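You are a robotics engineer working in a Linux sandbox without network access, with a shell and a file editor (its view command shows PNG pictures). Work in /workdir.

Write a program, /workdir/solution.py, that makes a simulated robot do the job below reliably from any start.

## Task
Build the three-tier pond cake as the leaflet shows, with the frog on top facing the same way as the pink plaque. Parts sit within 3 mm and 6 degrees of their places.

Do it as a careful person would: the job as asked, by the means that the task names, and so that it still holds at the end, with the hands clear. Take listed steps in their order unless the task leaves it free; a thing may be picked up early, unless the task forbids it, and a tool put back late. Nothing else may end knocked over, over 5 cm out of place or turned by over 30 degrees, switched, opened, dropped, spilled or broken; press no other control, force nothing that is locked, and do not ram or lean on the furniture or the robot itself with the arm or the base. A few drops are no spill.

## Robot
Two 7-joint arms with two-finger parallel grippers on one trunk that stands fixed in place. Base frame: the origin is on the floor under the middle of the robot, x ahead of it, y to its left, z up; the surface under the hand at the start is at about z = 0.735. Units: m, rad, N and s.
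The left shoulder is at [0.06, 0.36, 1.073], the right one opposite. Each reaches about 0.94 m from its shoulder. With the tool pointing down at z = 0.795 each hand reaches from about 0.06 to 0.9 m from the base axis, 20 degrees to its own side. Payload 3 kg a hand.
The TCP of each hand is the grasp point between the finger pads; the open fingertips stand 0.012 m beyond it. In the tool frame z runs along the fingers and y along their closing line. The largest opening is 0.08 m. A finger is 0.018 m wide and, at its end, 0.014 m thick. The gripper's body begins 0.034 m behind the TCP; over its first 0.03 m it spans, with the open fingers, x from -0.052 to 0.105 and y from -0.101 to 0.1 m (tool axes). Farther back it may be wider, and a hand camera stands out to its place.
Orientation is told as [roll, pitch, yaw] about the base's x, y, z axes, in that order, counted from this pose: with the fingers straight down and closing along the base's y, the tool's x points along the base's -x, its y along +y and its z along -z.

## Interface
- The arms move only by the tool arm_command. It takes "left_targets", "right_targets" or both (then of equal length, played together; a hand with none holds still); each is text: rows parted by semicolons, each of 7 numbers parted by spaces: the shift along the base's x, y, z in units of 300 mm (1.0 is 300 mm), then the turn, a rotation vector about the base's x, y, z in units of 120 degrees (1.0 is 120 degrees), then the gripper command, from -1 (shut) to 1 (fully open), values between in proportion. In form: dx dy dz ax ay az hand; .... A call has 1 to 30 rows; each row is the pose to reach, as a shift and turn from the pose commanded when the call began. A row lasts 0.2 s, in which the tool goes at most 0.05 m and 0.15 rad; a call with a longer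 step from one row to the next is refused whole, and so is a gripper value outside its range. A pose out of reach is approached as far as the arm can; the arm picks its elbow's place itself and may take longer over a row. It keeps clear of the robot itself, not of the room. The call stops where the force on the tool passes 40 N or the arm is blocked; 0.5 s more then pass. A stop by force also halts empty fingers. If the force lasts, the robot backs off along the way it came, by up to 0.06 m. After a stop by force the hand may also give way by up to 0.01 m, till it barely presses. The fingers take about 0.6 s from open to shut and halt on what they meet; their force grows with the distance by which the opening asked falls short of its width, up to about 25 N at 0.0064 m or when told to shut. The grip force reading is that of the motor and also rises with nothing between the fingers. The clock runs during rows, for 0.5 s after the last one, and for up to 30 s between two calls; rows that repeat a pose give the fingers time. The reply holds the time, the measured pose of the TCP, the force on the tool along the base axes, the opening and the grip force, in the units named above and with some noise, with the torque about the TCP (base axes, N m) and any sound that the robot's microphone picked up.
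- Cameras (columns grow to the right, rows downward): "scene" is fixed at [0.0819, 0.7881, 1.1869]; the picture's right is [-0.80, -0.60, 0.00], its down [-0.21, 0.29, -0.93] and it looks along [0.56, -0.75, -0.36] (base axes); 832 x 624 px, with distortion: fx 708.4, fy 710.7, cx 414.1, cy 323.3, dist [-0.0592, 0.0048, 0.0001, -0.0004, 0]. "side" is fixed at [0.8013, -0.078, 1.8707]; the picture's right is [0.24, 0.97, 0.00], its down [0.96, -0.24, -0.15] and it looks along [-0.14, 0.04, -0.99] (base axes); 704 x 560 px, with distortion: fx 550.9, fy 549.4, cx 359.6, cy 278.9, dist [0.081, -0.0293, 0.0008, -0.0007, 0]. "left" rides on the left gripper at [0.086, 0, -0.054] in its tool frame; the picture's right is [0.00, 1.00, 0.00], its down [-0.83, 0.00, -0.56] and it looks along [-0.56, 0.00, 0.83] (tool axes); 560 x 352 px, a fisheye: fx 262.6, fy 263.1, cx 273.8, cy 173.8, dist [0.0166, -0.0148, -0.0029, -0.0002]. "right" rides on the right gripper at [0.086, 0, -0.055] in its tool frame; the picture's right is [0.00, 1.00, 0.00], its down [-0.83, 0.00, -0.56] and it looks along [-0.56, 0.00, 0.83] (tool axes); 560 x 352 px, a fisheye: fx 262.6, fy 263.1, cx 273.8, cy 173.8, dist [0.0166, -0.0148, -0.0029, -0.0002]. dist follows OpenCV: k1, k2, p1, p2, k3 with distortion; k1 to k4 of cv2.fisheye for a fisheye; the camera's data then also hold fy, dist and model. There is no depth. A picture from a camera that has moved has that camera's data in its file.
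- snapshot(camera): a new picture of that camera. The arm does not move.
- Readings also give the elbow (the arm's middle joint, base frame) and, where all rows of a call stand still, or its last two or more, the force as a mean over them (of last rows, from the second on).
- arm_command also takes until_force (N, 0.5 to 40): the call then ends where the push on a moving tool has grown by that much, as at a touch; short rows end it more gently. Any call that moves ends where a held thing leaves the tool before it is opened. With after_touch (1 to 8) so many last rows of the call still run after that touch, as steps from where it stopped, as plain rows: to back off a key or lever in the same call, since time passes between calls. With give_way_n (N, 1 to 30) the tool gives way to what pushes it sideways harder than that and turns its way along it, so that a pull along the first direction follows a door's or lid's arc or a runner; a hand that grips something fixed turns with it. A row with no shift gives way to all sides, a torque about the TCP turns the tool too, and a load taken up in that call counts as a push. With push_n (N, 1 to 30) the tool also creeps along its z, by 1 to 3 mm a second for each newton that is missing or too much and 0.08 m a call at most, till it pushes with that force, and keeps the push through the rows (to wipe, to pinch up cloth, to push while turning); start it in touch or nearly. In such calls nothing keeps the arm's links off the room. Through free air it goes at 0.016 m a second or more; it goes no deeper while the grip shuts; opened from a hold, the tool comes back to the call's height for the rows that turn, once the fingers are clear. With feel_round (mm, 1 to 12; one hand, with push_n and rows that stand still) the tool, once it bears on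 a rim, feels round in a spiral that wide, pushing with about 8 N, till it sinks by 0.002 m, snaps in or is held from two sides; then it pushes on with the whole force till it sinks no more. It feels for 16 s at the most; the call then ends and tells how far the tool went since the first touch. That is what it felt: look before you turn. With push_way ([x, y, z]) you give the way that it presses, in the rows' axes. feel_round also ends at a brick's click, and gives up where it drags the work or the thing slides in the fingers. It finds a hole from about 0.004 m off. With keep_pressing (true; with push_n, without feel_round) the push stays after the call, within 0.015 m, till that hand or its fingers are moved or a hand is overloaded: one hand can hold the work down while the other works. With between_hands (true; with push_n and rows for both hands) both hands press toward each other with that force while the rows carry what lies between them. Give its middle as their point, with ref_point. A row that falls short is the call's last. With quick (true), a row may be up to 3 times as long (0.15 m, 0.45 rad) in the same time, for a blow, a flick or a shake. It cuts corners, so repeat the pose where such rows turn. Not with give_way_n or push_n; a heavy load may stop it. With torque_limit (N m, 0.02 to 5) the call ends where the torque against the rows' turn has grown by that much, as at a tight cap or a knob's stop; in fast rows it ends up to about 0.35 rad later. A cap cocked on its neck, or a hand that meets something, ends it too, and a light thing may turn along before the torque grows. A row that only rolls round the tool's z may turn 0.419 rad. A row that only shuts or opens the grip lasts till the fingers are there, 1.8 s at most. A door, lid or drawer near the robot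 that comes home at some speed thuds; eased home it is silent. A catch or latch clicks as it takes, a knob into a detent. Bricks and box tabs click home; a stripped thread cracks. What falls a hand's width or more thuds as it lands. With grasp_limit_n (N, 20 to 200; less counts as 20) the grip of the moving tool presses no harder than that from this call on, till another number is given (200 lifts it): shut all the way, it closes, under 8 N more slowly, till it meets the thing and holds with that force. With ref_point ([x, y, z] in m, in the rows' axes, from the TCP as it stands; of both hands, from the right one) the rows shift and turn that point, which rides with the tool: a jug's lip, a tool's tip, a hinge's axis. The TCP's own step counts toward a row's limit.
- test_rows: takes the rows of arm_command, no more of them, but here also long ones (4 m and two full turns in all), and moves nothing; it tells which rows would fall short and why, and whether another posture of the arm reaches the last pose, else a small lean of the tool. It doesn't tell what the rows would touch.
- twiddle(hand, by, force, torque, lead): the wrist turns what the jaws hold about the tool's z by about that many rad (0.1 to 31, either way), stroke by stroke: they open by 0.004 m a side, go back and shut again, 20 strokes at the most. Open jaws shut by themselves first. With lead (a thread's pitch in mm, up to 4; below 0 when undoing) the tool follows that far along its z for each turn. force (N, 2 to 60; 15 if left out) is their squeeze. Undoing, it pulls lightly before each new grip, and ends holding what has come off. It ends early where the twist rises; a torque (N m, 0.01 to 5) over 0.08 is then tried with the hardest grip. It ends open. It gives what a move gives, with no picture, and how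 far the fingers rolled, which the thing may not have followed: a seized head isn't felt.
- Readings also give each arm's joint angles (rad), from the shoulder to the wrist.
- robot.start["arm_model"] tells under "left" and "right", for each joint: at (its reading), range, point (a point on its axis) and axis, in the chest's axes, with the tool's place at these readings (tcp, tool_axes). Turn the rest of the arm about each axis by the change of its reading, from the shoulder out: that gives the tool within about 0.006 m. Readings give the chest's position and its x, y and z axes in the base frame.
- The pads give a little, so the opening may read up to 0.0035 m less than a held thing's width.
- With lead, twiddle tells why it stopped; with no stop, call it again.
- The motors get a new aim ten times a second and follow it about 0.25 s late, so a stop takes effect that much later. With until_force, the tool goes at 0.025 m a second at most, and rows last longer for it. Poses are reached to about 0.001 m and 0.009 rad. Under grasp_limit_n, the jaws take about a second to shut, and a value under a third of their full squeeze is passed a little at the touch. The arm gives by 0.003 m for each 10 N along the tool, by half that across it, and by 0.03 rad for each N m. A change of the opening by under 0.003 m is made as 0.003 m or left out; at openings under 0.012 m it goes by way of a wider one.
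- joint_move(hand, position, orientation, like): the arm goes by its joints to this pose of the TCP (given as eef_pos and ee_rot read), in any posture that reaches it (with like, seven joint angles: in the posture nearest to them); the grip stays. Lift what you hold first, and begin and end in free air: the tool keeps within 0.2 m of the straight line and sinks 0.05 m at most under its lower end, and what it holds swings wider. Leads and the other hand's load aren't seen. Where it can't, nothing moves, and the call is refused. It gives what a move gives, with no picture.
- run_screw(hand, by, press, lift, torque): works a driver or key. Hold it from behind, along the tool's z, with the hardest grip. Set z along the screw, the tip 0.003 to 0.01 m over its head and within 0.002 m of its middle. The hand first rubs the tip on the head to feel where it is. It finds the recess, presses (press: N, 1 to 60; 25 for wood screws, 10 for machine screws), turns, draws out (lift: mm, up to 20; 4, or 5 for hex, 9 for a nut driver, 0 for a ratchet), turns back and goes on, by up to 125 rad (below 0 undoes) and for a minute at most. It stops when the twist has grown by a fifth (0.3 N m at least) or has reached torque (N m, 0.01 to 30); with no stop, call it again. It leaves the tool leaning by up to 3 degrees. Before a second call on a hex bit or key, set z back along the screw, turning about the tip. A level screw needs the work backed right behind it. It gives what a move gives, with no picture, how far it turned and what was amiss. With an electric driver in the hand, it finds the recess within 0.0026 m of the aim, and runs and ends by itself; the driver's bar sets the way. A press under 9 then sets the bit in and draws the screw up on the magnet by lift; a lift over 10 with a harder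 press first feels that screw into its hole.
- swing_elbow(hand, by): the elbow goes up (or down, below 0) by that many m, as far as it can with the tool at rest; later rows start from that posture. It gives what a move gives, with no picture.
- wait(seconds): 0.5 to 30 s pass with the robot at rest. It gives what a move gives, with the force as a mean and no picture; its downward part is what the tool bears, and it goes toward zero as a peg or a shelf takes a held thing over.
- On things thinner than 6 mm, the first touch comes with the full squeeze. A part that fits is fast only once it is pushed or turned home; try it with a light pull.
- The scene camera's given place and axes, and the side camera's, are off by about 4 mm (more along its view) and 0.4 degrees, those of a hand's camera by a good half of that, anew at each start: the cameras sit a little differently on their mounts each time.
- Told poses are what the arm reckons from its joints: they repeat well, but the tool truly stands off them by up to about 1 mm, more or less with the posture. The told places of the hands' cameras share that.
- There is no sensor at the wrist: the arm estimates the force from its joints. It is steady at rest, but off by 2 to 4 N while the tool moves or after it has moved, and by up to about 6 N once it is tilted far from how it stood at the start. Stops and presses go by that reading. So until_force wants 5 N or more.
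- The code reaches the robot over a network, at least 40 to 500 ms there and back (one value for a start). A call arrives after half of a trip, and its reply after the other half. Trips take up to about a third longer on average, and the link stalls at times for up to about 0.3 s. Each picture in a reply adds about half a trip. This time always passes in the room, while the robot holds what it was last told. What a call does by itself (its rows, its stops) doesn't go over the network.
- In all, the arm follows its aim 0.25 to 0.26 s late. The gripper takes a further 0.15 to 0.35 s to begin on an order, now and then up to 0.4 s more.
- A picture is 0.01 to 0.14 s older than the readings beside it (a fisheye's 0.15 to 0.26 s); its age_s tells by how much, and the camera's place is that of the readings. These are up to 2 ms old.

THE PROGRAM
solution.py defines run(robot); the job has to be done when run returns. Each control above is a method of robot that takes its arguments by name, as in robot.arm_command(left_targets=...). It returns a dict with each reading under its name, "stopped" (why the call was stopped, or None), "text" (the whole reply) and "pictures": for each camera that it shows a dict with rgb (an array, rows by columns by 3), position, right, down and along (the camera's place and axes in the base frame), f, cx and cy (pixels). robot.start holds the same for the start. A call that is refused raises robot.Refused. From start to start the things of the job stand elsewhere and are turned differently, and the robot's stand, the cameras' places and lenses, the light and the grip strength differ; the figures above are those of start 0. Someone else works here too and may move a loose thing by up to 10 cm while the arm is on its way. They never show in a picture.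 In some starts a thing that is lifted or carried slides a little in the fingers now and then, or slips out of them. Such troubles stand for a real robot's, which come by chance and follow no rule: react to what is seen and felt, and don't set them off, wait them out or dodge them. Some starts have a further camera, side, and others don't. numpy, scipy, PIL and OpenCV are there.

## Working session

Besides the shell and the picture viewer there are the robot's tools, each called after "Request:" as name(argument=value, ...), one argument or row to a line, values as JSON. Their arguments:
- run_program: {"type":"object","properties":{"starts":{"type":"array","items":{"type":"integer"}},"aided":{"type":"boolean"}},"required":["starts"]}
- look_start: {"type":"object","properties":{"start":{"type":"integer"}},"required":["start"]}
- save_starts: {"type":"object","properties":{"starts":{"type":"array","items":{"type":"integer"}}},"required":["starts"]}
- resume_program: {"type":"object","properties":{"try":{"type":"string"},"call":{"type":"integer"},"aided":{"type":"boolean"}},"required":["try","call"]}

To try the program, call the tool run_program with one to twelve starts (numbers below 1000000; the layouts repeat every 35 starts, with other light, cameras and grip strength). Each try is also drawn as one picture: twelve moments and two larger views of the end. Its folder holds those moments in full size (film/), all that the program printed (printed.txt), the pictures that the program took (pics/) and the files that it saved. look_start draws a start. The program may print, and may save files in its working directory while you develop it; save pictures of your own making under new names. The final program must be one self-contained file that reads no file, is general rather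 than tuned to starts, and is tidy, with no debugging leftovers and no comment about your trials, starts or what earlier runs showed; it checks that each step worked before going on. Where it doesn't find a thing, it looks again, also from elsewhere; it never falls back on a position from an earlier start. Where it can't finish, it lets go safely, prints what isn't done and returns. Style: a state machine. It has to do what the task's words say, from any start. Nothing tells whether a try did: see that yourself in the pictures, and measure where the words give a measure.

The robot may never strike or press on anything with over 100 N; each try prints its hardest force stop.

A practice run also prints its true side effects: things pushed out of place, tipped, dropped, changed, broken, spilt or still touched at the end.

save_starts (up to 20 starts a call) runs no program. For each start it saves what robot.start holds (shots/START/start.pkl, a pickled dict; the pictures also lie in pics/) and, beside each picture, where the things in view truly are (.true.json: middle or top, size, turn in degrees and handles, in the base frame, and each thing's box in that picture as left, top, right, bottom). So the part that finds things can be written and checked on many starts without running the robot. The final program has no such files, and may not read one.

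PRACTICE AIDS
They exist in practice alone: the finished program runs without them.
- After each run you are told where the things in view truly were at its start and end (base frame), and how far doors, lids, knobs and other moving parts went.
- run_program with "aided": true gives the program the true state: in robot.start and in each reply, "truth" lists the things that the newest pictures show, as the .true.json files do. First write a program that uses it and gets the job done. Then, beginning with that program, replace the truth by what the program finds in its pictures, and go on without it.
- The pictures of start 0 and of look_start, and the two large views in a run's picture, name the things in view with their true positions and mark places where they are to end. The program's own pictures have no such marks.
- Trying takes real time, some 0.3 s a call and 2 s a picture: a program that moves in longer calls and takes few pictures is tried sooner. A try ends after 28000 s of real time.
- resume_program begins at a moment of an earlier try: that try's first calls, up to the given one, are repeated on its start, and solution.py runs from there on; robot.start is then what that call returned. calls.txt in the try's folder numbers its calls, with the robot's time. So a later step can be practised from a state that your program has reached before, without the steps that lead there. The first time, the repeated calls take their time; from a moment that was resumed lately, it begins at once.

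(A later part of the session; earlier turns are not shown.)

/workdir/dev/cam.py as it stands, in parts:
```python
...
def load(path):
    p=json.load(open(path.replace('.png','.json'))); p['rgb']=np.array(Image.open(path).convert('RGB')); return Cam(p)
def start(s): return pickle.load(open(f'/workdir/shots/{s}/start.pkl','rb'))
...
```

View /workdir/pics/o.png

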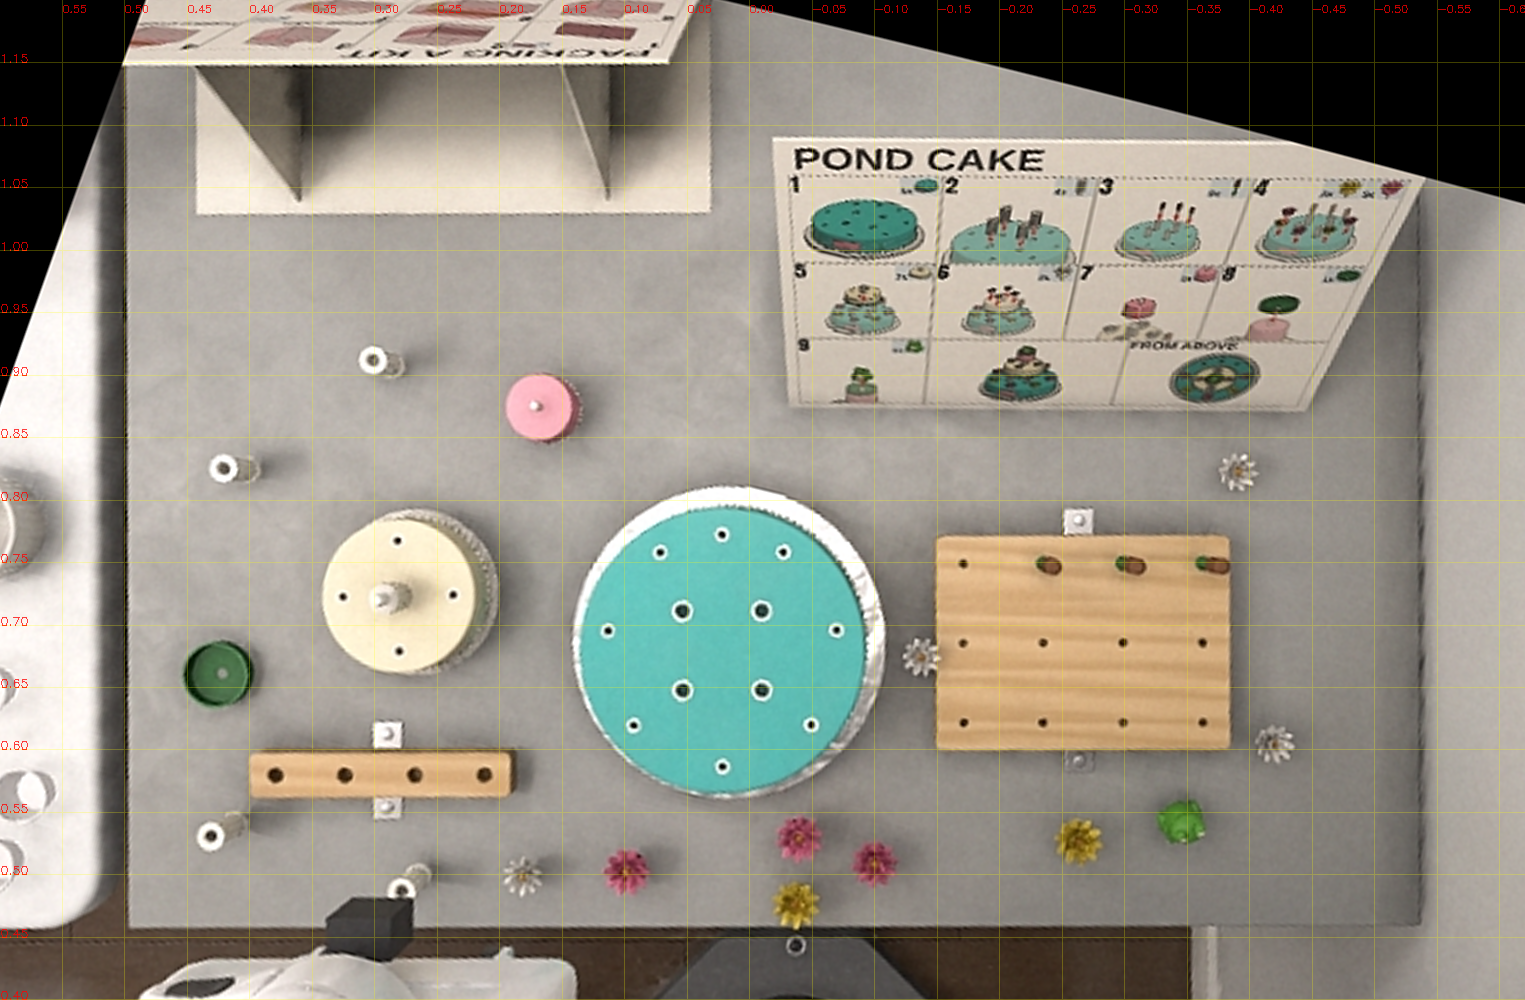

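```bash
mkdir -p /workdir/src; cd /workdir; cat > src/a_base.py <<'E'
"""Builds the three-tier pond cake of the leaflet with two arms and their hand cameras."""
import itertools
from collections import namedtuple
from dataclasses import dataclass, field
from functools import cached_property

import cv2
import numpy as np
from scipy import ndimage
from scipy.optimize import least_squares
from scipy.spatial.transform import Rotation

MM = 0.001
DEG = np.pi / 180
UP = np.array([0.0, 0.0, 1.0])
TABLE_Z = 0.735
HANDS = ("left", "right")


class Trouble(Exception):
    """A step did not work out."""


# ---------------------------------------------------------------- geometry

def unit(v):
    return v / (np.linalg.norm(v, axis=-1, keepdims=True) + 1e-12)


def turn(vector):
    return Rotation.from_rotvec(vector).as_matrix()


def heading(angle):
    """The level unit vector(s) at this angle from the base's x."""
    return np.stack([np.cos(angle), np.sin(angle), np.zeros_like(angle)], -1)


def wrap(angle):
    return (angle + np.pi) % (2 * np.pi) - np.pi


def frame(position=(0, 0, 0), rotation=np.eye(3)):
    f = np.eye(4)
    f[:3, :3], f[:3, 3] = rotation, position
    return f


def standing(x, y, z, yaw=0.0):
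    return frame((x, y, z), turn(UP * yaw))


def apply(f, points):
    return np.asarray(points) @ f[:3, :3].T + f[:3, 3]


def shifted(f, shift):
    return frame(f[:3, 3] + shift, f[:3, :3])


def yaw_of(f):
    return np.arctan2(f[1, 0], f[0, 0])


def gap(a, b):
    """The level distance between two points."""
    return float(np.hypot(a[0] - b[0], a[1] - b[1]))


def grid(*axes):
    return np.stack(np.meshgrid(*axes, indexing="ij"), -1)


def tool_axes(yaw, tilt, roll=0.0):
    """The tool's axes. At yaw 0 the camera is on the robot's side; a positive tilt lowers it."""
    angles = np.stack(np.broadcast_arrays(yaw, np.negative(tilt), roll), -1)
    return Rotation.from_euler("ZYX", angles).as_matrix() @ np.diag([-1.0, 1.0, -1.0])
E
cat > src/b_view.py <<'E'


# ---------------------------------------------------------------- pictures

# Hue from, hue to (degrees), least and greatest saturation.
COLOURS = {
    "teal": (155, 200, 0.22, 1.0),
    "wood": (22, 44, 0.27, 0.68),
    "cream": (36, 66, 0.11, 0.42),
    "yellow": (42, 64, 0.60, 1.0),
    "pink": (315, 358, 0.22, 1.0),
    "green": (80, 145, 0.35, 1.0),
    "brown": (5, 27, 0.45, 1.0),
}


class View:
    """A picture with its camera's pose and lens."""

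    def __init__(self, picture, mount=np.eye(4), tool=None, opening=0.08):
        axes = np.array([picture["right"], picture["down"], picture["along"]], float).T
        u, _, v = np.linalg.svd(axes)
        self.told = frame(picture["position"], u @ v)
        self.pose = self.told @ mount
        self.tool, self.opening = tool, opening
        self.rgb = np.asarray(picture["rgb"], np.uint8)
        self.focal = np.array([picture["f"], picture.get("fy", picture["f"])])
        self.centre = np.array([picture["cx"], picture["cy"]])
        self.dist = np.r_[picture.get("dist", []), np.zeros(5)][:5]
        self.fisheye = picture.get("model") == "fisheye"

    @property
    def eye(self):
        return self.pose[:3, 3]

    def _bend(self, t):
        k = self.dist
        if self.fisheye:
            return 1 + t * (k[0] + t * (k[1] + t * (k[2] + t * k[3])))
        return 1 + t * (k[0] + t * (k[1] + t * k[4]))

    def project(self, points, pose=None):
        pose = self.pose if pose is None else pose
        c = (points - pose[:3, 3]) @ pose[:3, :3]
        r = np.hypot(c[..., 0], c[..., 1]) + 1e-12
        angle = np.minimum(np.arctan2(r, c[..., 2]), 1.35 if self.fisheye else 0.9)
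        ideal = angle if self.fisheye else np.tan(angle)
        return c[..., :2] * (ideal * self._bend(ideal ** 2) / r)[..., None] * self.focal + self.centre

    def ray(self, pixels):
        n = (np.asarray(pixels, float) - self.centre) / self.focal
        bent = ideal = np.linalg.norm(n, axis=-1, keepdims=True) + 1e-12
        for _ in range(10):
            ideal = bent / self._bend(np.minimum(ideal, 1.35) ** 2)
        angle = ideal if self.fisheye else np.arctan(ideal)
        return np.concatenate([n / bent * np.sin(angle), np.cos(angle)], -1) @ self.pose[:3, :3].T

    def on_level(self, pixels, z):
        ray = self.ray(pixels)
        return self.eye + ray * ((z - self.eye[2]) / ray[..., 2:])

    @staticmethod
    def sample(image, pixels):
        """The image's values at these pixels (any shape of array), 0 outside it."""
        flat = np.asarray(pixels, np.float32).reshape(-1, 2)
        padded = np.zeros((-(-len(flat) // 1024) * 1024 + 1024, 2), np.float32)
        padded[:len(flat)] = flat
        values = cv2.remap(image, padded.reshape(-1, 1024, 2), None, cv2.INTER_LINEAR)
        return values.reshape((-1,) + image.shape[2:])[:len(flat)].reshape(pixels.shape[:-1] + image.shape[2:])

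    @cached_property
    def valid(self):
        """1 where the picture shows the room and not the lens's rim or the own hand."""
        height, width = self.rgb.shape[:2]
        mask = np.zeros((height, width), np.uint8)
        mask[2:-2, 2:-2] = 1
        if self.fisheye:
            off = (grid(np.arange(width), np.arange(height)) - self.centre) / self.focal
            mask[np.linalg.norm(off, axis=-1).T > 1.04] = 0
        if self.tool is not None:
            for corners in hand_outline(self.opening):
                hull = cv2.convexHull(np.round(self.project(apply(self.tool, corners))).astype(np.int32))
                cv2.fillConvexPoly(mask, hull, 0)
        return mask.astype(np.float32)

    @cached_property
    def balanced(self):
        """The picture with its colour cast taken out, from 0 to 1."""
        image = cv2.GaussianBlur(self.rgb.astype(np.float32) / 255, (0, 0), 0.7)
        top, low = image.max(2), image.min(2)
        grey = (top - low < 0.16 * top) & (top > 0.2) & (top < 0.95) & (self.valid > 0)
        if grey.sum() > 2000:
            cast = np.median(image[grey] / image[grey].mean(1, keepdims=True), 0)
            image = image / cast.astype(np.float32)
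        return image

    @cached_property
    def hsv(self):
        return cv2.cvtColor(self.balanced, cv2.COLOR_RGB2HSV)

    def colour(self, name):
        hue, saturation, value = cv2.split(self.hsv)
        first, last, least, most = COLOURS[name]
        found = (hue >= first) & (hue <= last) & (saturation >= least) & (saturation <= most) & (value > 0.06)
        return found * self.valid


def hand_outline(opening):
    """Point sets, in the tool's frame, whose hulls cover the hand in its own camera's picture."""
    half = opening / 2 / MM
    sets = [grid([-22, 23], [y, y + 26], [-34, -50]) for y in range(-104, 104, 26)]
    for side in (1, -1):
        y = side * half
        pad = grid([-10, 11], [y - side, y + side * 16], [13.5, -6]).reshape(-1, 3)
        root = grid([-13, 13], [y + side * 10, y + side * 28], [-20, -40]).reshape(-1, 3)
        sets += [pad, np.r_[grid([-10, 11], [y + side * 8, y + side * 17], [-4]).reshape(-1, 3), root]]
    return [s.reshape(-1, 3) * MM for s in sets]


def overhead(views, image_of, points):
    """The mean of an image of each view at these points, and how many views show them."""
    total = count = 0
    for view in views:
        pixels = view.project(points)
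        total = total + view.sample(image_of(view), pixels)
        count = count + view.sample(view.valid, pixels)
    return total / np.maximum(count, 0.5), count
E
cat > dev/common.py <<'E'
import sys, glob, json, pickle, time
sys.path.insert(0,'/workdir/dev')
from PIL import Image
def _src(names):
    return ''.join(open(f).read() for f in sorted(glob.glob('/workdir/src/*.py')) if f.split('/')[-1][0] in names)
import os
_f='/tmp/_all%d.py'%os.getpid(); open(_f,'w').write(_src('abcdefghijk'))
exec(compile(open(_f).read(),_f,'exec'))
from cam import start as load_start, truth as load_truth
def tool_of(r,h): return frame(r[h+'_eef_pos'],Rotation.from_euler('xyz',r[h+'_ee_rot']).as_matrix()@np.diag([-1.,1,-1]))
def start_views(s):
    st=load_start(s)
    return {c:View(p,tool=tool_of(st,c) if c in HANDS else None) for c,p in st['pictures'].items()}
def sheet(ims,out,cols,scale=1):
    h=max(i.shape[0] for i in ims);w=max(i.shape[1] for i in ims); rows=-(-len(ims)//cols)
    W=np.zeros((rows*h,cols*w,3),np.uint8)
    for k,i in enumerate(ims):
        if i.ndim==2: i=np.dstack([i]*3)
        W[k//cols*h:k//cols*h+i.shape[0],k%cols*w:k%cols*w+i.shape[1]]=i
    if scale!=1: W=cv2.resize(W,None,fx=scale,fy=scale,interpolation=cv2.INTER_AREA if scale<1 else cv2.INTER_CUBIC)
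    Image.fromarray(W).save('/workdir/pics/'+out)
E
cat > dev/t1.py <<'E'
from common import *
PAL={'teal':(0,200,200),'wood':(200,140,60),'cream':(255,255,190),'yellow':(255,230,0),'pink':(255,0,150),'green':(0,200,0),'brown':(120,40,0)}
ims=[]
for s in (0,2,9,13,24,33):
    V=start_views(s)
    for c in ('left','right'):
        v=V[c]; im=(v.rgb*0.3+40*v.valid[...,None]).astype(np.uint8)
        for n,col in PAL.items(): im[v.colour(n)>0]=col
        ims.append(im)
sheet(ims,'o.png',3)
E
python3 dev/t1.py
```

```text
(no output)
```

View /workdir/pics/o.png

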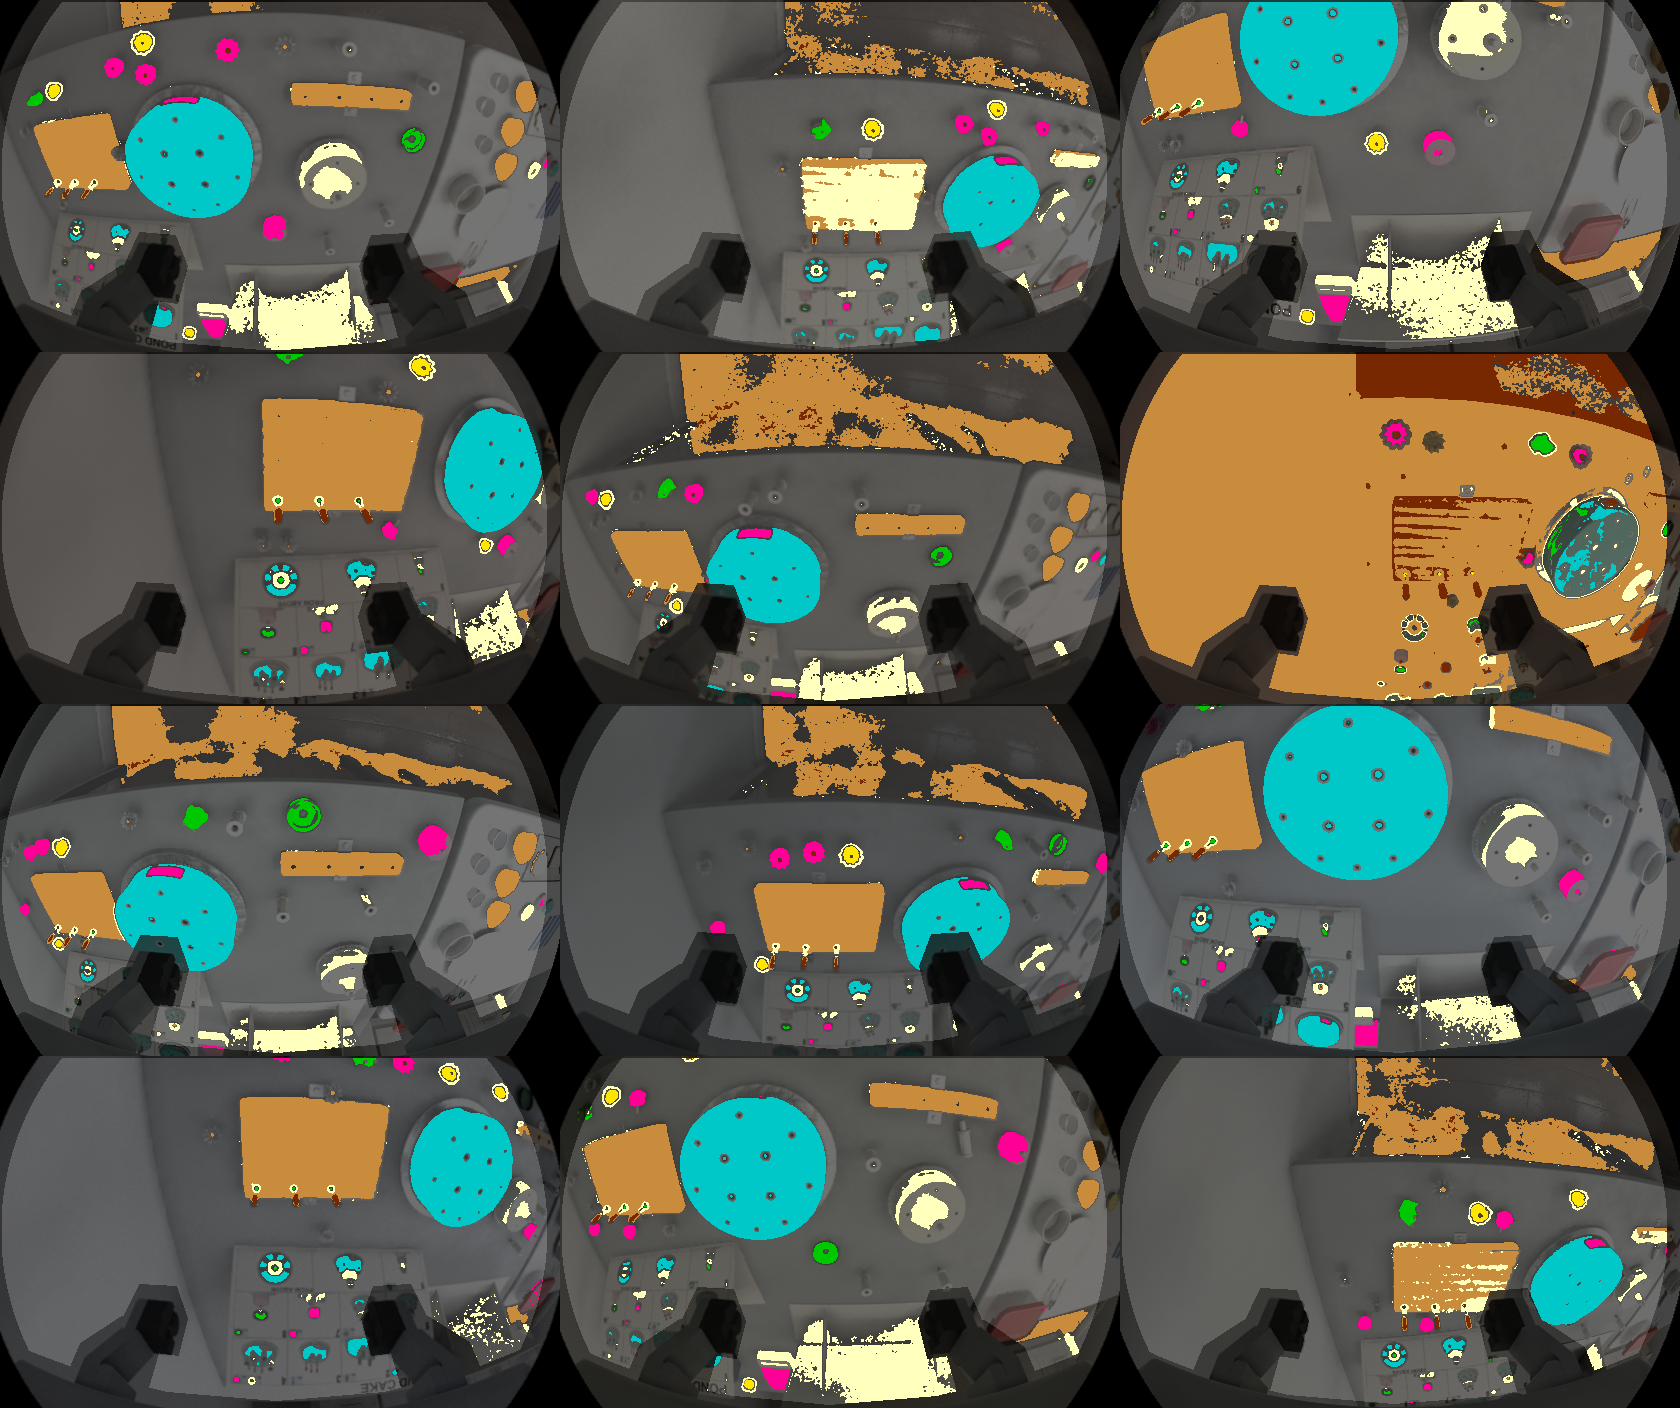

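```bash
cd /workdir; ls; ls src dev runs; cat src/a_base.py; cat src/b_view.py; cat dev/common.py; cat dev/t1.py
```

```text
dev
pics
runs
shots
solution.py
src
start0
dev:
cam.py
common.py
explore_base.py
holes0.py
lay.py
mont.py
prof.py
room0.py
t1.py

runs:
003_start0
004_start0
005_start0
006_start0
007_start2
008_start2

src:
a_base.py
b_view.py
"""Builds the three-tier pond cake of the leaflet with two arms and their hand cameras."""
import itertools
from collections import namedtuple
from dataclasses import dataclass, field
from functools import cached_property

import cv2
import numpy as np
from scipy import ndimage
from scipy.optimize import least_squares
from scipy.spatial.transform import Rotation

MM = 0.001
DEG = np.pi / 180
UP = np.array([0.0, 0.0, 1.0])
TABLE_Z = 0.735
HANDS = ("left", "right")


class Trouble(Exception):
    """A step did not work out."""


# ---------------------------------------------------------------- geometry

def unit(v):
    return v / (np.linalg.norm(v, axis=-1, keepdims=True) + 1e-12)


def turn(vector):
    return Rotation.from_rotvec(vector).as_matrix()


def heading(angle):
    """The level unit vector(s) at this angle from the base's x."""
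    return np.stack([np.cos(angle), np.sin(angle), np.zeros_like(angle)], -1)


def wrap(angle):
    return (angle + np.pi) % (2 * np.pi) - np.pi


def frame(position=(0, 0, 0), rotation=np.eye(3)):
    f = np.eye(4)
    f[:3, :3], f[:3, 3] = rotation, position
    return f


def standing(x, y, z, yaw=0.0):
    return frame((x, y, z), turn(UP * yaw))


def apply(f, points):
    return np.asarray(points) @ f[:3, :3].T + f[:3, 3]


def shifted(f, shift):
    return frame(f[:3, 3] + shift, f[:3, :3])


def yaw_of(f):
    return np.arctan2(f[1, 0], f[0, 0])


def gap(a, b):
    """The level distance between two points."""
    return float(np.hypot(a[0] - b[0], a[1] - b[1]))


def grid(*axes):
    return np.stack(np.meshgrid(*axes, indexing="ij"), -1)


def tool_axes(yaw, tilt, roll=0.0):
    """The tool's axes. At yaw 0 the camera is on the robot's side; a positive tilt lowers it."""
    angles = np.stack(np.broadcast_arrays(yaw, np.negative(tilt), roll), -1)
    return Rotation.from_euler("ZYX", angles).as_matrix() @ np.diag([-1.0, 1.0, -1.0])


# ---------------------------------------------------------------- pictures

# Hue from, hue to (degrees), least and greatest saturation.
COLOURS = {
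    "teal": (155, 200, 0.22, 1.0),
    "wood": (22, 44, 0.27, 0.68),
    "cream": (36, 66, 0.11, 0.42),
    "yellow": (42, 64, 0.60, 1.0),
    "pink": (315, 358, 0.22, 1.0),
    "green": (80, 145, 0.35, 1.0),
    "brown": (5, 27, 0.45, 1.0),
}


class View:
    """A picture with its camera's pose and lens."""

    def __init__(self, picture, mount=np.eye(4), tool=None, opening=0.08):
        axes = np.array([picture["right"], picture["down"], picture["along"]], float).T
        u, _, v = np.linalg.svd(axes)
        self.told = frame(picture["position"], u @ v)
        self.pose = self.told @ mount
        self.tool, self.opening = tool, opening
        self.rgb = np.asarray(picture["rgb"], np.uint8)
        self.focal = np.array([picture["f"], picture.get("fy", picture["f"])])
        self.centre = np.array([picture["cx"], picture["cy"]])
        self.dist = np.r_[picture.get("dist", []), np.zeros(5)][:5]
        self.fisheye = picture.get("model") == "fisheye"

    @property
    def eye(self):
        return self.pose[:3, 3]

    def _bend(self, t):
        k = self.dist
        if self.fisheye:
            return 1 + t * (k[0] + t * (k[1] + t * (k[2] + t * k[3])))
        return 1 + t * (k[0] + t * (k[1] + t * k[4]))

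    def project(self, points, pose=None):
        pose = self.pose if pose is None else pose
        c = (points - pose[:3, 3]) @ pose[:3, :3]
        r = np.hypot(c[..., 0], c[..., 1]) + 1e-12
        angle = np.minimum(np.arctan2(r, c[..., 2]), 1.35 if self.fisheye else 0.9)
        ideal = angle if self.fisheye else np.tan(angle)
        return c[..., :2] * (ideal * self._bend(ideal ** 2) / r)[..., None] * self.focal + self.centre

    def ray(self, pixels):
        n = (np.asarray(pixels, float) - self.centre) / self.focal
        bent = ideal = np.linalg.norm(n, axis=-1, keepdims=True) + 1e-12
        for _ in range(10):
            ideal = bent / self._bend(np.minimum(ideal, 1.35) ** 2)
        angle = ideal if self.fisheye else np.arctan(ideal)
        return np.concatenate([n / bent * np.sin(angle), np.cos(angle)], -1) @ self.pose[:3, :3].T

    def on_level(self, pixels, z):
        ray = self.ray(pixels)
        return self.eye + ray * ((z - self.eye[2]) / ray[..., 2:])

    @staticmethod
    def sample(image, pixels):
        """The image's values at these pixels (any shape of array), 0 outside it."""
        flat = np.asarray(pixels, np.float32).reshape(-1, 2)
        padded = np.zeros((-(-len(flat) // 1024) * 1024 + 1024, 2), np.float32)
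        padded[:len(flat)] = flat
        values = cv2.remap(image, padded.reshape(-1, 1024, 2), None, cv2.INTER_LINEAR)
        return values.reshape((-1,) + image.shape[2:])[:len(flat)].reshape(pixels.shape[:-1] + image.shape[2:])

    @cached_property
    def valid(self):
        """1 where the picture shows the room and not the lens's rim or the own hand."""
        height, width = self.rgb.shape[:2]
        mask = np.zeros((height, width), np.uint8)
        mask[2:-2, 2:-2] = 1
        if self.fisheye:
            off = (grid(np.arange(width), np.arange(height)) - self.centre) / self.focal
            mask[np.linalg.norm(off, axis=-1).T > 1.04] = 0
        if self.tool is not None:
            for corners in hand_outline(self.opening):
                hull = cv2.convexHull(np.round(self.project(apply(self.tool, corners))).astype(np.int32))
                cv2.fillConvexPoly(mask, hull, 0)
        return mask.astype(np.float32)

    @cached_property
    def balanced(self):
        """The picture with its colour cast taken out, from 0 to 1."""
        image = cv2.GaussianBlur(self.rgb.astype(np.float32) / 255, (0, 0), 0.7)
        top, low = image.max(2), image.min(2)
        grey = (top - low < 0.16 * top) & (top > 0.2) & (top < 0.95) & (self.valid > 0)
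        if grey.sum() > 2000:
            cast = np.median(image[grey] / image[grey].mean(1, keepdims=True), 0)
            image = image / cast.astype(np.float32)
        return image

    @cached_property
    def hsv(self):
        return cv2.cvtColor(self.balanced, cv2.COLOR_RGB2HSV)

    def colour(self, name):
        hue, saturation, value = cv2.split(self.hsv)
        first, last, least, most = COLOURS[name]
        found = (hue >= first) & (hue <= last) & (saturation >= least) & (saturation <= most) & (value > 0.06)
        return found * self.valid


def hand_outline(opening):
    """Point sets, in the tool's frame, whose hulls cover the hand in its own camera's picture."""
    half = opening / 2 / MM
    sets = [grid([-22, 23], [y, y + 26], [-34, -50]) for y in range(-104, 104, 26)]
    for side in (1, -1):
        y = side * half
        pad = grid([-10, 11], [y - side, y + side * 16], [13.5, -6]).reshape(-1, 3)
        root = grid([-13, 13], [y + side * 10, y + side * 28], [-20, -40]).reshape(-1, 3)
        sets += [pad, np.r_[grid([-10, 11], [y + side * 8, y + side * 17], [-4]).reshape(-1, 3), root]]
    return [s.reshape(-1, 3) * MM for s in sets]


def overhead(views, image_of, points):
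    """The mean of an image of each view at these points, and how many views show them."""
    total = count = 0
    for view in views:
        pixels = view.project(points)
        total = total + view.sample(image_of(view), pixels)
        count = count + view.sample(view.valid, pixels)
    return total / np.maximum(count, 0.5), count
import sys, glob, json, pickle, time
sys.path.insert(0,'/workdir/dev')
from PIL import Image
def _src(names):
    return ''.join(open(f).read() for f in sorted(glob.glob('/workdir/src/*.py')) if f.split('/')[-1][0] in names)
import os
_f='/tmp/_all%d.py'%os.getpid(); open(_f,'w').write(_src('abcdefghijk'))
exec(compile(open(_f).read(),_f,'exec'))
from cam import start as load_start, truth as load_truth
def tool_of(r,h): return frame(r[h+'_eef_pos'],Rotation.from_euler('xyz',r[h+'_ee_rot']).as_matrix()@np.diag([-1.,1,-1]))
def start_views(s):
    st=load_start(s)
    return {c:View(p,tool=tool_of(st,c) if c in HANDS else None) for c,p in st['pictures'].items()}
def sheet(ims,out,cols,scale=1):
    h=max(i.shape[0] for i in ims);w=max(i.shape[1] for i in ims); rows=-(-len(ims)//cols)
    W=np.zeros((rows*h,cols*w,3),np.uint8)
    for k,i in enumerate(ims):
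        if i.ndim==2: i=np.dstack([i]*3)
        W[k//cols*h:k//cols*h+i.shape[0],k%cols*w:k%cols*w+i.shape[1]]=i
    if scale!=1: W=cv2.resize(W,None,fx=scale,fy=scale,interpolation=cv2.INTER_AREA if scale<1 else cv2.INTER_CUBIC)
    Image.fromarray(W).save('/workdir/pics/'+out)
from common import *
PAL={'teal':(0,200,200),'wood':(200,140,60),'cream':(255,255,190),'yellow':(255,230,0),'pink':(255,0,150),'green':(0,200,0),'brown':(120,40,0)}
ims=[]
for s in (0,2,9,13,24,33):
    V=start_views(s)
    for c in ('left','right'):
        v=V[c]; im=(v.rgb*0.3+40*v.valid[...,None]).astype(np.uint8)
        for n,col in PAL.items(): im[v.colour(n)>0]=col
        ims.append(im)
sheet(ims,'o.png',3)
```

```bash
cd /workdir; cat dev/explore_base.py; cat dev/cam.py; cat dev/mont.py; python -c "
import pickle
s=pickle.load(open('shots/0/start.pkl','rb'))
for k,v in s.items():
    if k=='pictures':
        for c,p in v.items(): print(c,{a:(b if a!='rgb' else b.shape) for a,b in p.items()})
    else: print(k,v)
"
```

```text
import numpy as np, time, json, pickle
from scipy.spatial.transform import Rotation as Rot
R0=np.diag([-1.,1.,-1.])
class A:
    def __init__(s,robot):
        s.verbose=False; s.r=robot; s.last=robot.start; s.grip={'left':1.,'right':1.}
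    def pose(s,h):
        return np.array(s.last[h+'_eef_pos']), Rot.from_euler('xyz',s.last[h+'_ee_rot'])
    def move(s,h,p,rot=None,grip=None,step=0.04,hold=0,**kw):
        p0,r0=s.pose(h); p=np.array(p,float)
        rot=r0 if rot is None else rot
        if grip is not None: s.grip[h]=grip
        rv=(rot*r0.inv()).as_rotvec(); d=p-p0
        n=int(max(1,np.ceil(np.linalg.norm(d)/step),np.ceil(np.linalg.norm(rv)/0.13)))
        if n+hold>30:
            s.move(h,p0+d/2,Rot.from_rotvec(rv/2)*r0,step=step); return s.move(h,p,rot,step=step,hold=hold,**kw)
        rows=[np.r_[d*min(k,n)/n/0.3,rv*min(k,n)/n/np.radians(120),s.grip[h]] for k in range(1,n+1+hold)]
        t=time.time()
        s.last=s.r.arm_command(**{h+'_targets':';'.join(' '.join('%.5f'%v for v in r) for r in rows)},**kw)
        L=s.last
        s.verbose and print('move',h,np.round(p,4),'->',L[h+'_eef_pos'],L[h+'_ee_rot'],'F',L[h+'_ft_force'],'op',L[h+'_opening'],L[h+'_finger_force'],'t',L['t'],L['stopped'],list(L.get('pictures',{})))
        return L
    def snap(s,c):
        L=s.r.snapshot(camera=c); return L
    def settle(s,h,p,rot,n=2):
        for i in range(n):
            p0,r0=s.pose(h)
            if np.linalg.norm(p0-p)<0.00025 and (rot*r0.inv()).magnitude()<0.004: break
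            s.move(h,p,rot)
    def rel(s,h,d,grip=None,n=1,hold=0,**kw):
        if grip is not None: s.grip[h]=grip
        rows=[np.r_[np.array(d)*min(k,n)/n/0.3,0,0,0,s.grip[h]] for k in range(1,n+1+hold)]
        s.last=L=s.r.arm_command(**{h+'_targets':';'.join(' '.join('%.5f'%v for v in r) for r in rows)},**kw)
        print('  rel',np.round(d,4),'->',L[h+'_eef_pos'],'F',L[h+'_ft_force'],'op',L[h+'_opening'],L[h+'_finger_force'],L['stopped'],{k:v for k,v in L.items() if not k.startswith(('left','right','chest')) and k not in('text','pictures','stopped','truth')})
        return L
Z=lambda y:Rot.from_euler('z',y,degrees=True)
Y=lambda y:Rot.from_euler('y',y,degrees=True)
G=lambda w:w/0.04-1
import numpy as np, cv2, json, pickle
from PIL import Image
class Cam:
    def __init__(s,p):
        s.p=np.array(p['position'],float)
        R=np.array([p['right'],p['down'],p['along']],float)
        u,_,v=np.linalg.svd(R); s.R=u@v
        s.K=np.array([[p['f'],0,p['cx']],[0,p.get('fy',p['f']),p['cy']],[0,0,1.]])
        s.d=np.array(p.get('dist',[0,0,0,0,0]),float); s.fish=p.get('model')=='fisheye'
        s.rgb=p.get('rgb')
    def project(s,P):
        P=np.asarray(P,float); sh=P.shape[:-1]; c=(P.reshape(-1,3)-s.p)@s.R.T
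        if s.fish:
            r=np.hypot(c[:,0],c[:,1])+1e-12; th=np.arctan2(r,c[:,2]); k=s.d
            td=th*(1+k[0]*th**2+k[1]*th**4+k[2]*th**6+k[3]*th**8)
            x=c[:,0]/r*td; y=c[:,1]/r*td
        else:
            a=c[:,0]/c[:,2]; b=c[:,1]/c[:,2]; r2=a*a+b*b; k=s.d
            g=1+k[0]*r2+k[1]*r2**2+k[4]*r2**3
            x=a*g+2*k[2]*a*b+k[3]*(r2+2*a*a); y=b*g+k[2]*(r2+2*b*b)+2*k[3]*a*b
        return np.stack([x*s.K[0,0]+s.K[0,2],y*s.K[1,1]+s.K[1,2]],-1).reshape(sh+(2,))
    def ray(s,uv):
        uv=np.asarray(uv,float); sh=uv.shape[:-1]; uv=uv.reshape(-1,2)
        if s.fish:
            x=(uv[:,0]-s.K[0,2])/s.K[0,0]; y=(uv[:,1]-s.K[1,2])/s.K[1,1]; td=np.hypot(x,y)+1e-12; th=td.copy(); k=s.d
            for _ in range(12): th=td/(1+k[0]*th**2+k[1]*th**4+k[2]*th**6+k[3]*th**8)
            c=np.stack([x/td*np.sin(th),y/td*np.sin(th),np.cos(th)],-1)
        else:
            n=cv2.undistortPoints(uv.reshape(-1,1,2),s.K,s.d).reshape(-1,2)
            c=np.c_[n,np.ones(len(n))]; c/=np.linalg.norm(c,axis=1)[:,None]
        return (c@s.R).reshape(sh+(3,))
    def onz(s,uv,z):
        d=s.ray(uv); return s.p+d*((z-s.p[2])/d[...,2])[...,None]
def tri(cams,uvs):
    A=np.zeros((3,3));b=np.zeros(3)
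    for c,uv in zip(cams,uvs):
        d=c.ray(uv); M=np.eye(3)-np.outer(d,d); A+=M; b+=M@c.p
    return np.linalg.solve(A,b)
def load(path):
    p=json.load(open(path.replace('.png','.json'))); p['rgb']=np.array(Image.open(path).convert('RGB')); return Cam(p)
def start(s): return pickle.load(open(f'/workdir/shots/{s}/start.pkl','rb'))
def truth(s):
    T={}
    for c in ['scene','side','left','right']:
        try: d=json.load(open(f'/workdir/shots/{s}/pics/000_{c}.true.json'))
        except: continue
        for t in d['things']: T[(t['name'],tuple(t['centre']))]=t
    return list(T.values())
import sys
from PIL import Image, ImageDraw
def mont(fs,out,box=None,scale=1,cols=3):
    ims=[]
    for f in fs:
        im=Image.open(f).convert('RGB')
        if box: im=im.crop(box)
        im=im.resize((int(im.width*scale),int(im.height*scale)),Image.BICUBIC)
        ImageDraw.Draw(im).text((3,3),f.split('/')[-1],fill=(255,0,0)); ims.append(im)
    w=max(i.width for i in ims);h=max(i.height for i in ims)
    W=Image.new('RGB',(w*cols,h*((len(ims)+cols-1)//cols)))
    for i,im in enumerate(ims): W.paste(im,((i%cols)*w,(i//cols)*h))
    W.save(out)
stopped None
text t: 0.0
left_eef_pos: [0.5418, 0.1658, 1.1023]
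left_ee_rot: [0.0, 0.0, -0.002]
left_ft_force: [0.0, 0.0, 0.0]
left_torque: [0.0, 0.0, 0.0]
left_opening: 0.0801
left_finger_force: 0.0
left_joint angles: [0.297, -0.106, 0.084, 2.112, 0.01, 1.136, 0.375]
left_elbow: [0.104, 0.3388, 1.396]
right_eef_pos: [0.4384, -0.3202, 1.0986]
right_ee_rot: [0.0, 0.0, 0.0]
right_ft_force: [0.0, 0.0, 0.0]
right_torque: [0.0, 0.0, 0.0]
right_opening: 0.0801
right_finger_force: 0.1
right_joint angles: [0.01, -0.543, 0.084, 2.529, 0.047, 1.154, 0.065]
right_elbow: [-0.0332, -0.3539, 1.3859]
chest position: [0.0, 0.0, 1.073]
chest axes: [[1.0, -0.0002, 0.0], [0.0002, 1.0, 0.0], [0.0, 0.0, 1.0]]
t 0.0
left_eef_pos [0.5418, 0.1658, 1.1023]
left_ee_rot [0.0, 0.0, -0.002]
left_ft_force [0.0, 0.0, 0.0]
left_torque [0.0, 0.0, 0.0]
left_opening 0.0801
left_finger_force 0.0
left_joint angles [0.297, -0.106, 0.084, 2.112, 0.01, 1.136, 0.375]
left_elbow [0.104, 0.3388, 1.396]
right_eef_pos [0.4384, -0.3202, 1.0986]
right_ee_rot [0.0, 0.0, 0.0]
right_ft_force [0.0, 0.0, 0.0]
right_torque [0.0, 0.0, 0.0]
right_opening 0.0801
right_finger_force 0.1
right_joint angles [0.01, -0.543, 0.084, 2.529, 0.047, 1.154, 0.065]
right_elbow [-0.0332, -0.3539, 1.3859]
chest position [0.0, 0.0, 1.073]
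chest axes [[1.0, -0.0002, 0.0], [0.0002, 1.0, 0.0], [0.0, 0.0, 1.0]]
scene {'position': array([0.0819, 0.7881, 1.1869]), 'right': array([-0.8011, -0.5986,  0.    ]), 'down': array([-0.2132,  0.2853, -0.9344]), 'along': array([ 0.5593, -0.7486, -0.3561]), 'f': 708.4, 'cx': 414.1, 'cy': 323.3, 'fy': 710.7, 'dist': array([-0.0592,  0.0048,  0.0001, -0.0004,  0.    ]), 'model': 'radial', 'age_s': 0.045, 'rgb': (624, 832, 3)}
right {'position': array([ 0.352 , -0.3213,  1.1532]), 'right': array([ 4.e-04,  1.e+00, -6.e-04]), 'down': array([ 0.8267, -0.    ,  0.5626]), 'along': array([ 5.626e-01, -7.000e-04, -8.267e-01]), 'f': 262.6, 'cx': 273.8, 'cy': 173.8, 'fy': 263.1, 'dist': array([ 0.0166, -0.0148, -0.0029, -0.0002]), 'model': 'fisheye', 'age_s': 0.187, 'rgb': (352, 560, 3)}
left {'position': array([0.4554, 0.1662, 1.1561]), 'right': array([ 9.e-04,  1.e+00, -9.e-04]), 'down': array([ 8.265e-01, -2.000e-04,  5.630e-01]), 'along': array([ 0.563 , -0.0013, -0.8265]), 'f': 262.6, 'cx': 273.8, 'cy': 173.8, 'fy': 263.1, 'dist': array([ 0.0166, -0.0148, -0.0029, -0.0002]), 'model': 'fisheye', 'age_s': 0.182, 'rgb': (352, 560, 3)}
side {'position': array([ 0.8013, -0.078 ,  1.8707]), 'right': array([0.2388, 0.9711, 0.    ]), 'down': array([ 0.9606, -0.2362, -0.1464]), 'along': array([-0.1421,  0.035 , -0.9892]), 'f': 550.9, 'cx': 359.6, 'cy': 278.9, 'fy': 549.4, 'dist': array([ 0.081 , -0.0293,  0.0008, -0.0007,  0.    ]), 'model': 'radial', 'age_s': 0.025, 'rgb': (560, 704, 3)}
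arm_model {'left': {'at': [0.29688, -0.10681, 0.08343, 2.11132, 0.0096, 1.13638, 0.3749], 'range': [[-2.86234, 2.86234], [-1.72788, 1.72788], [-2.86234, 2.86234], [0.10472, 3.03687], [-2.86234, 2.86234], [-0.57596, 3.12414], [-3.64774, 2.07694]], 'point': [[0.06, 0.36, 0.0], [0.06, 0.36, 0.0], [0.0278, 0.3699, 0.3142], [0.104, 0.3394, 0.323], [0.46, 0.1981, 0.2363], [0.46, 0.1981, 0.2363], [0.5419, 0.1658, 0.1293]], 'axis': [[0.0, 0.0, -1.0], [0.2925, 0.9563, 0.0], [0.1019, -0.0312, -0.9943], [0.3707, 0.9287, 0.0089], [-0.844, 0.3329, 0.4206], [0.367, 0.9302, 0.0001], [-0.0002, 0.0, 1.0]], 'slides': [False, False, False, False, False, False, False], 'tcp': [0.5419, 0.1658, 0.0293], 'tool_axes': [[-1.0, 0.0008, -0.0002], [0.0008, 1.0, 0.0], [0.0002, 0.0, -1.0]]}, 'right': {'at': [0.01117, -0.5421, 0.0836, 2.52951, 0.0473, 1.15331, 0.06405], 'range': [[-2.86234, 2.86234], [-1.72788, 1.72788], [-2.86234, 2.86234], [0.10472, 3.03687], [-2.86234, 2.86234], [-0.57596, 3.12414], [-3.64774, 2.07694]], 'point': [[0.06, -0.36, 0.0], [0.06, -0.36, 0.0], [-0.103, -0.3618, 0.2707], [-0.0327, -0.3541, 0.3131], [0.3507, -0.3258, 0.2326], [0.3507, -0.3258, 0.2326], [0.4385, -0.3202, 0.1256]], 'axis': [[0.0, 0.0, 1.0], [-0.0112, 0.9999, 0.0], [-0.5159, -0.0058, 0.8567], [-0.0827, 0.9956, -0.0431], [0.9121, 0.0582, -0.4058], [-0.0636, 0.998, 0.0002], [-0.0003, 0.0001, -1.0]], 'slides': [False, False, False, False, False, False, False], 'tcp': [0.4385, -0.3202, 0.0256], 'tool_axes': [[-1.0, 0.0004, 0.0003], [0.0004, 1.0, 0.0001], [-0.0003, 0.0001, -1.0]]}}
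```

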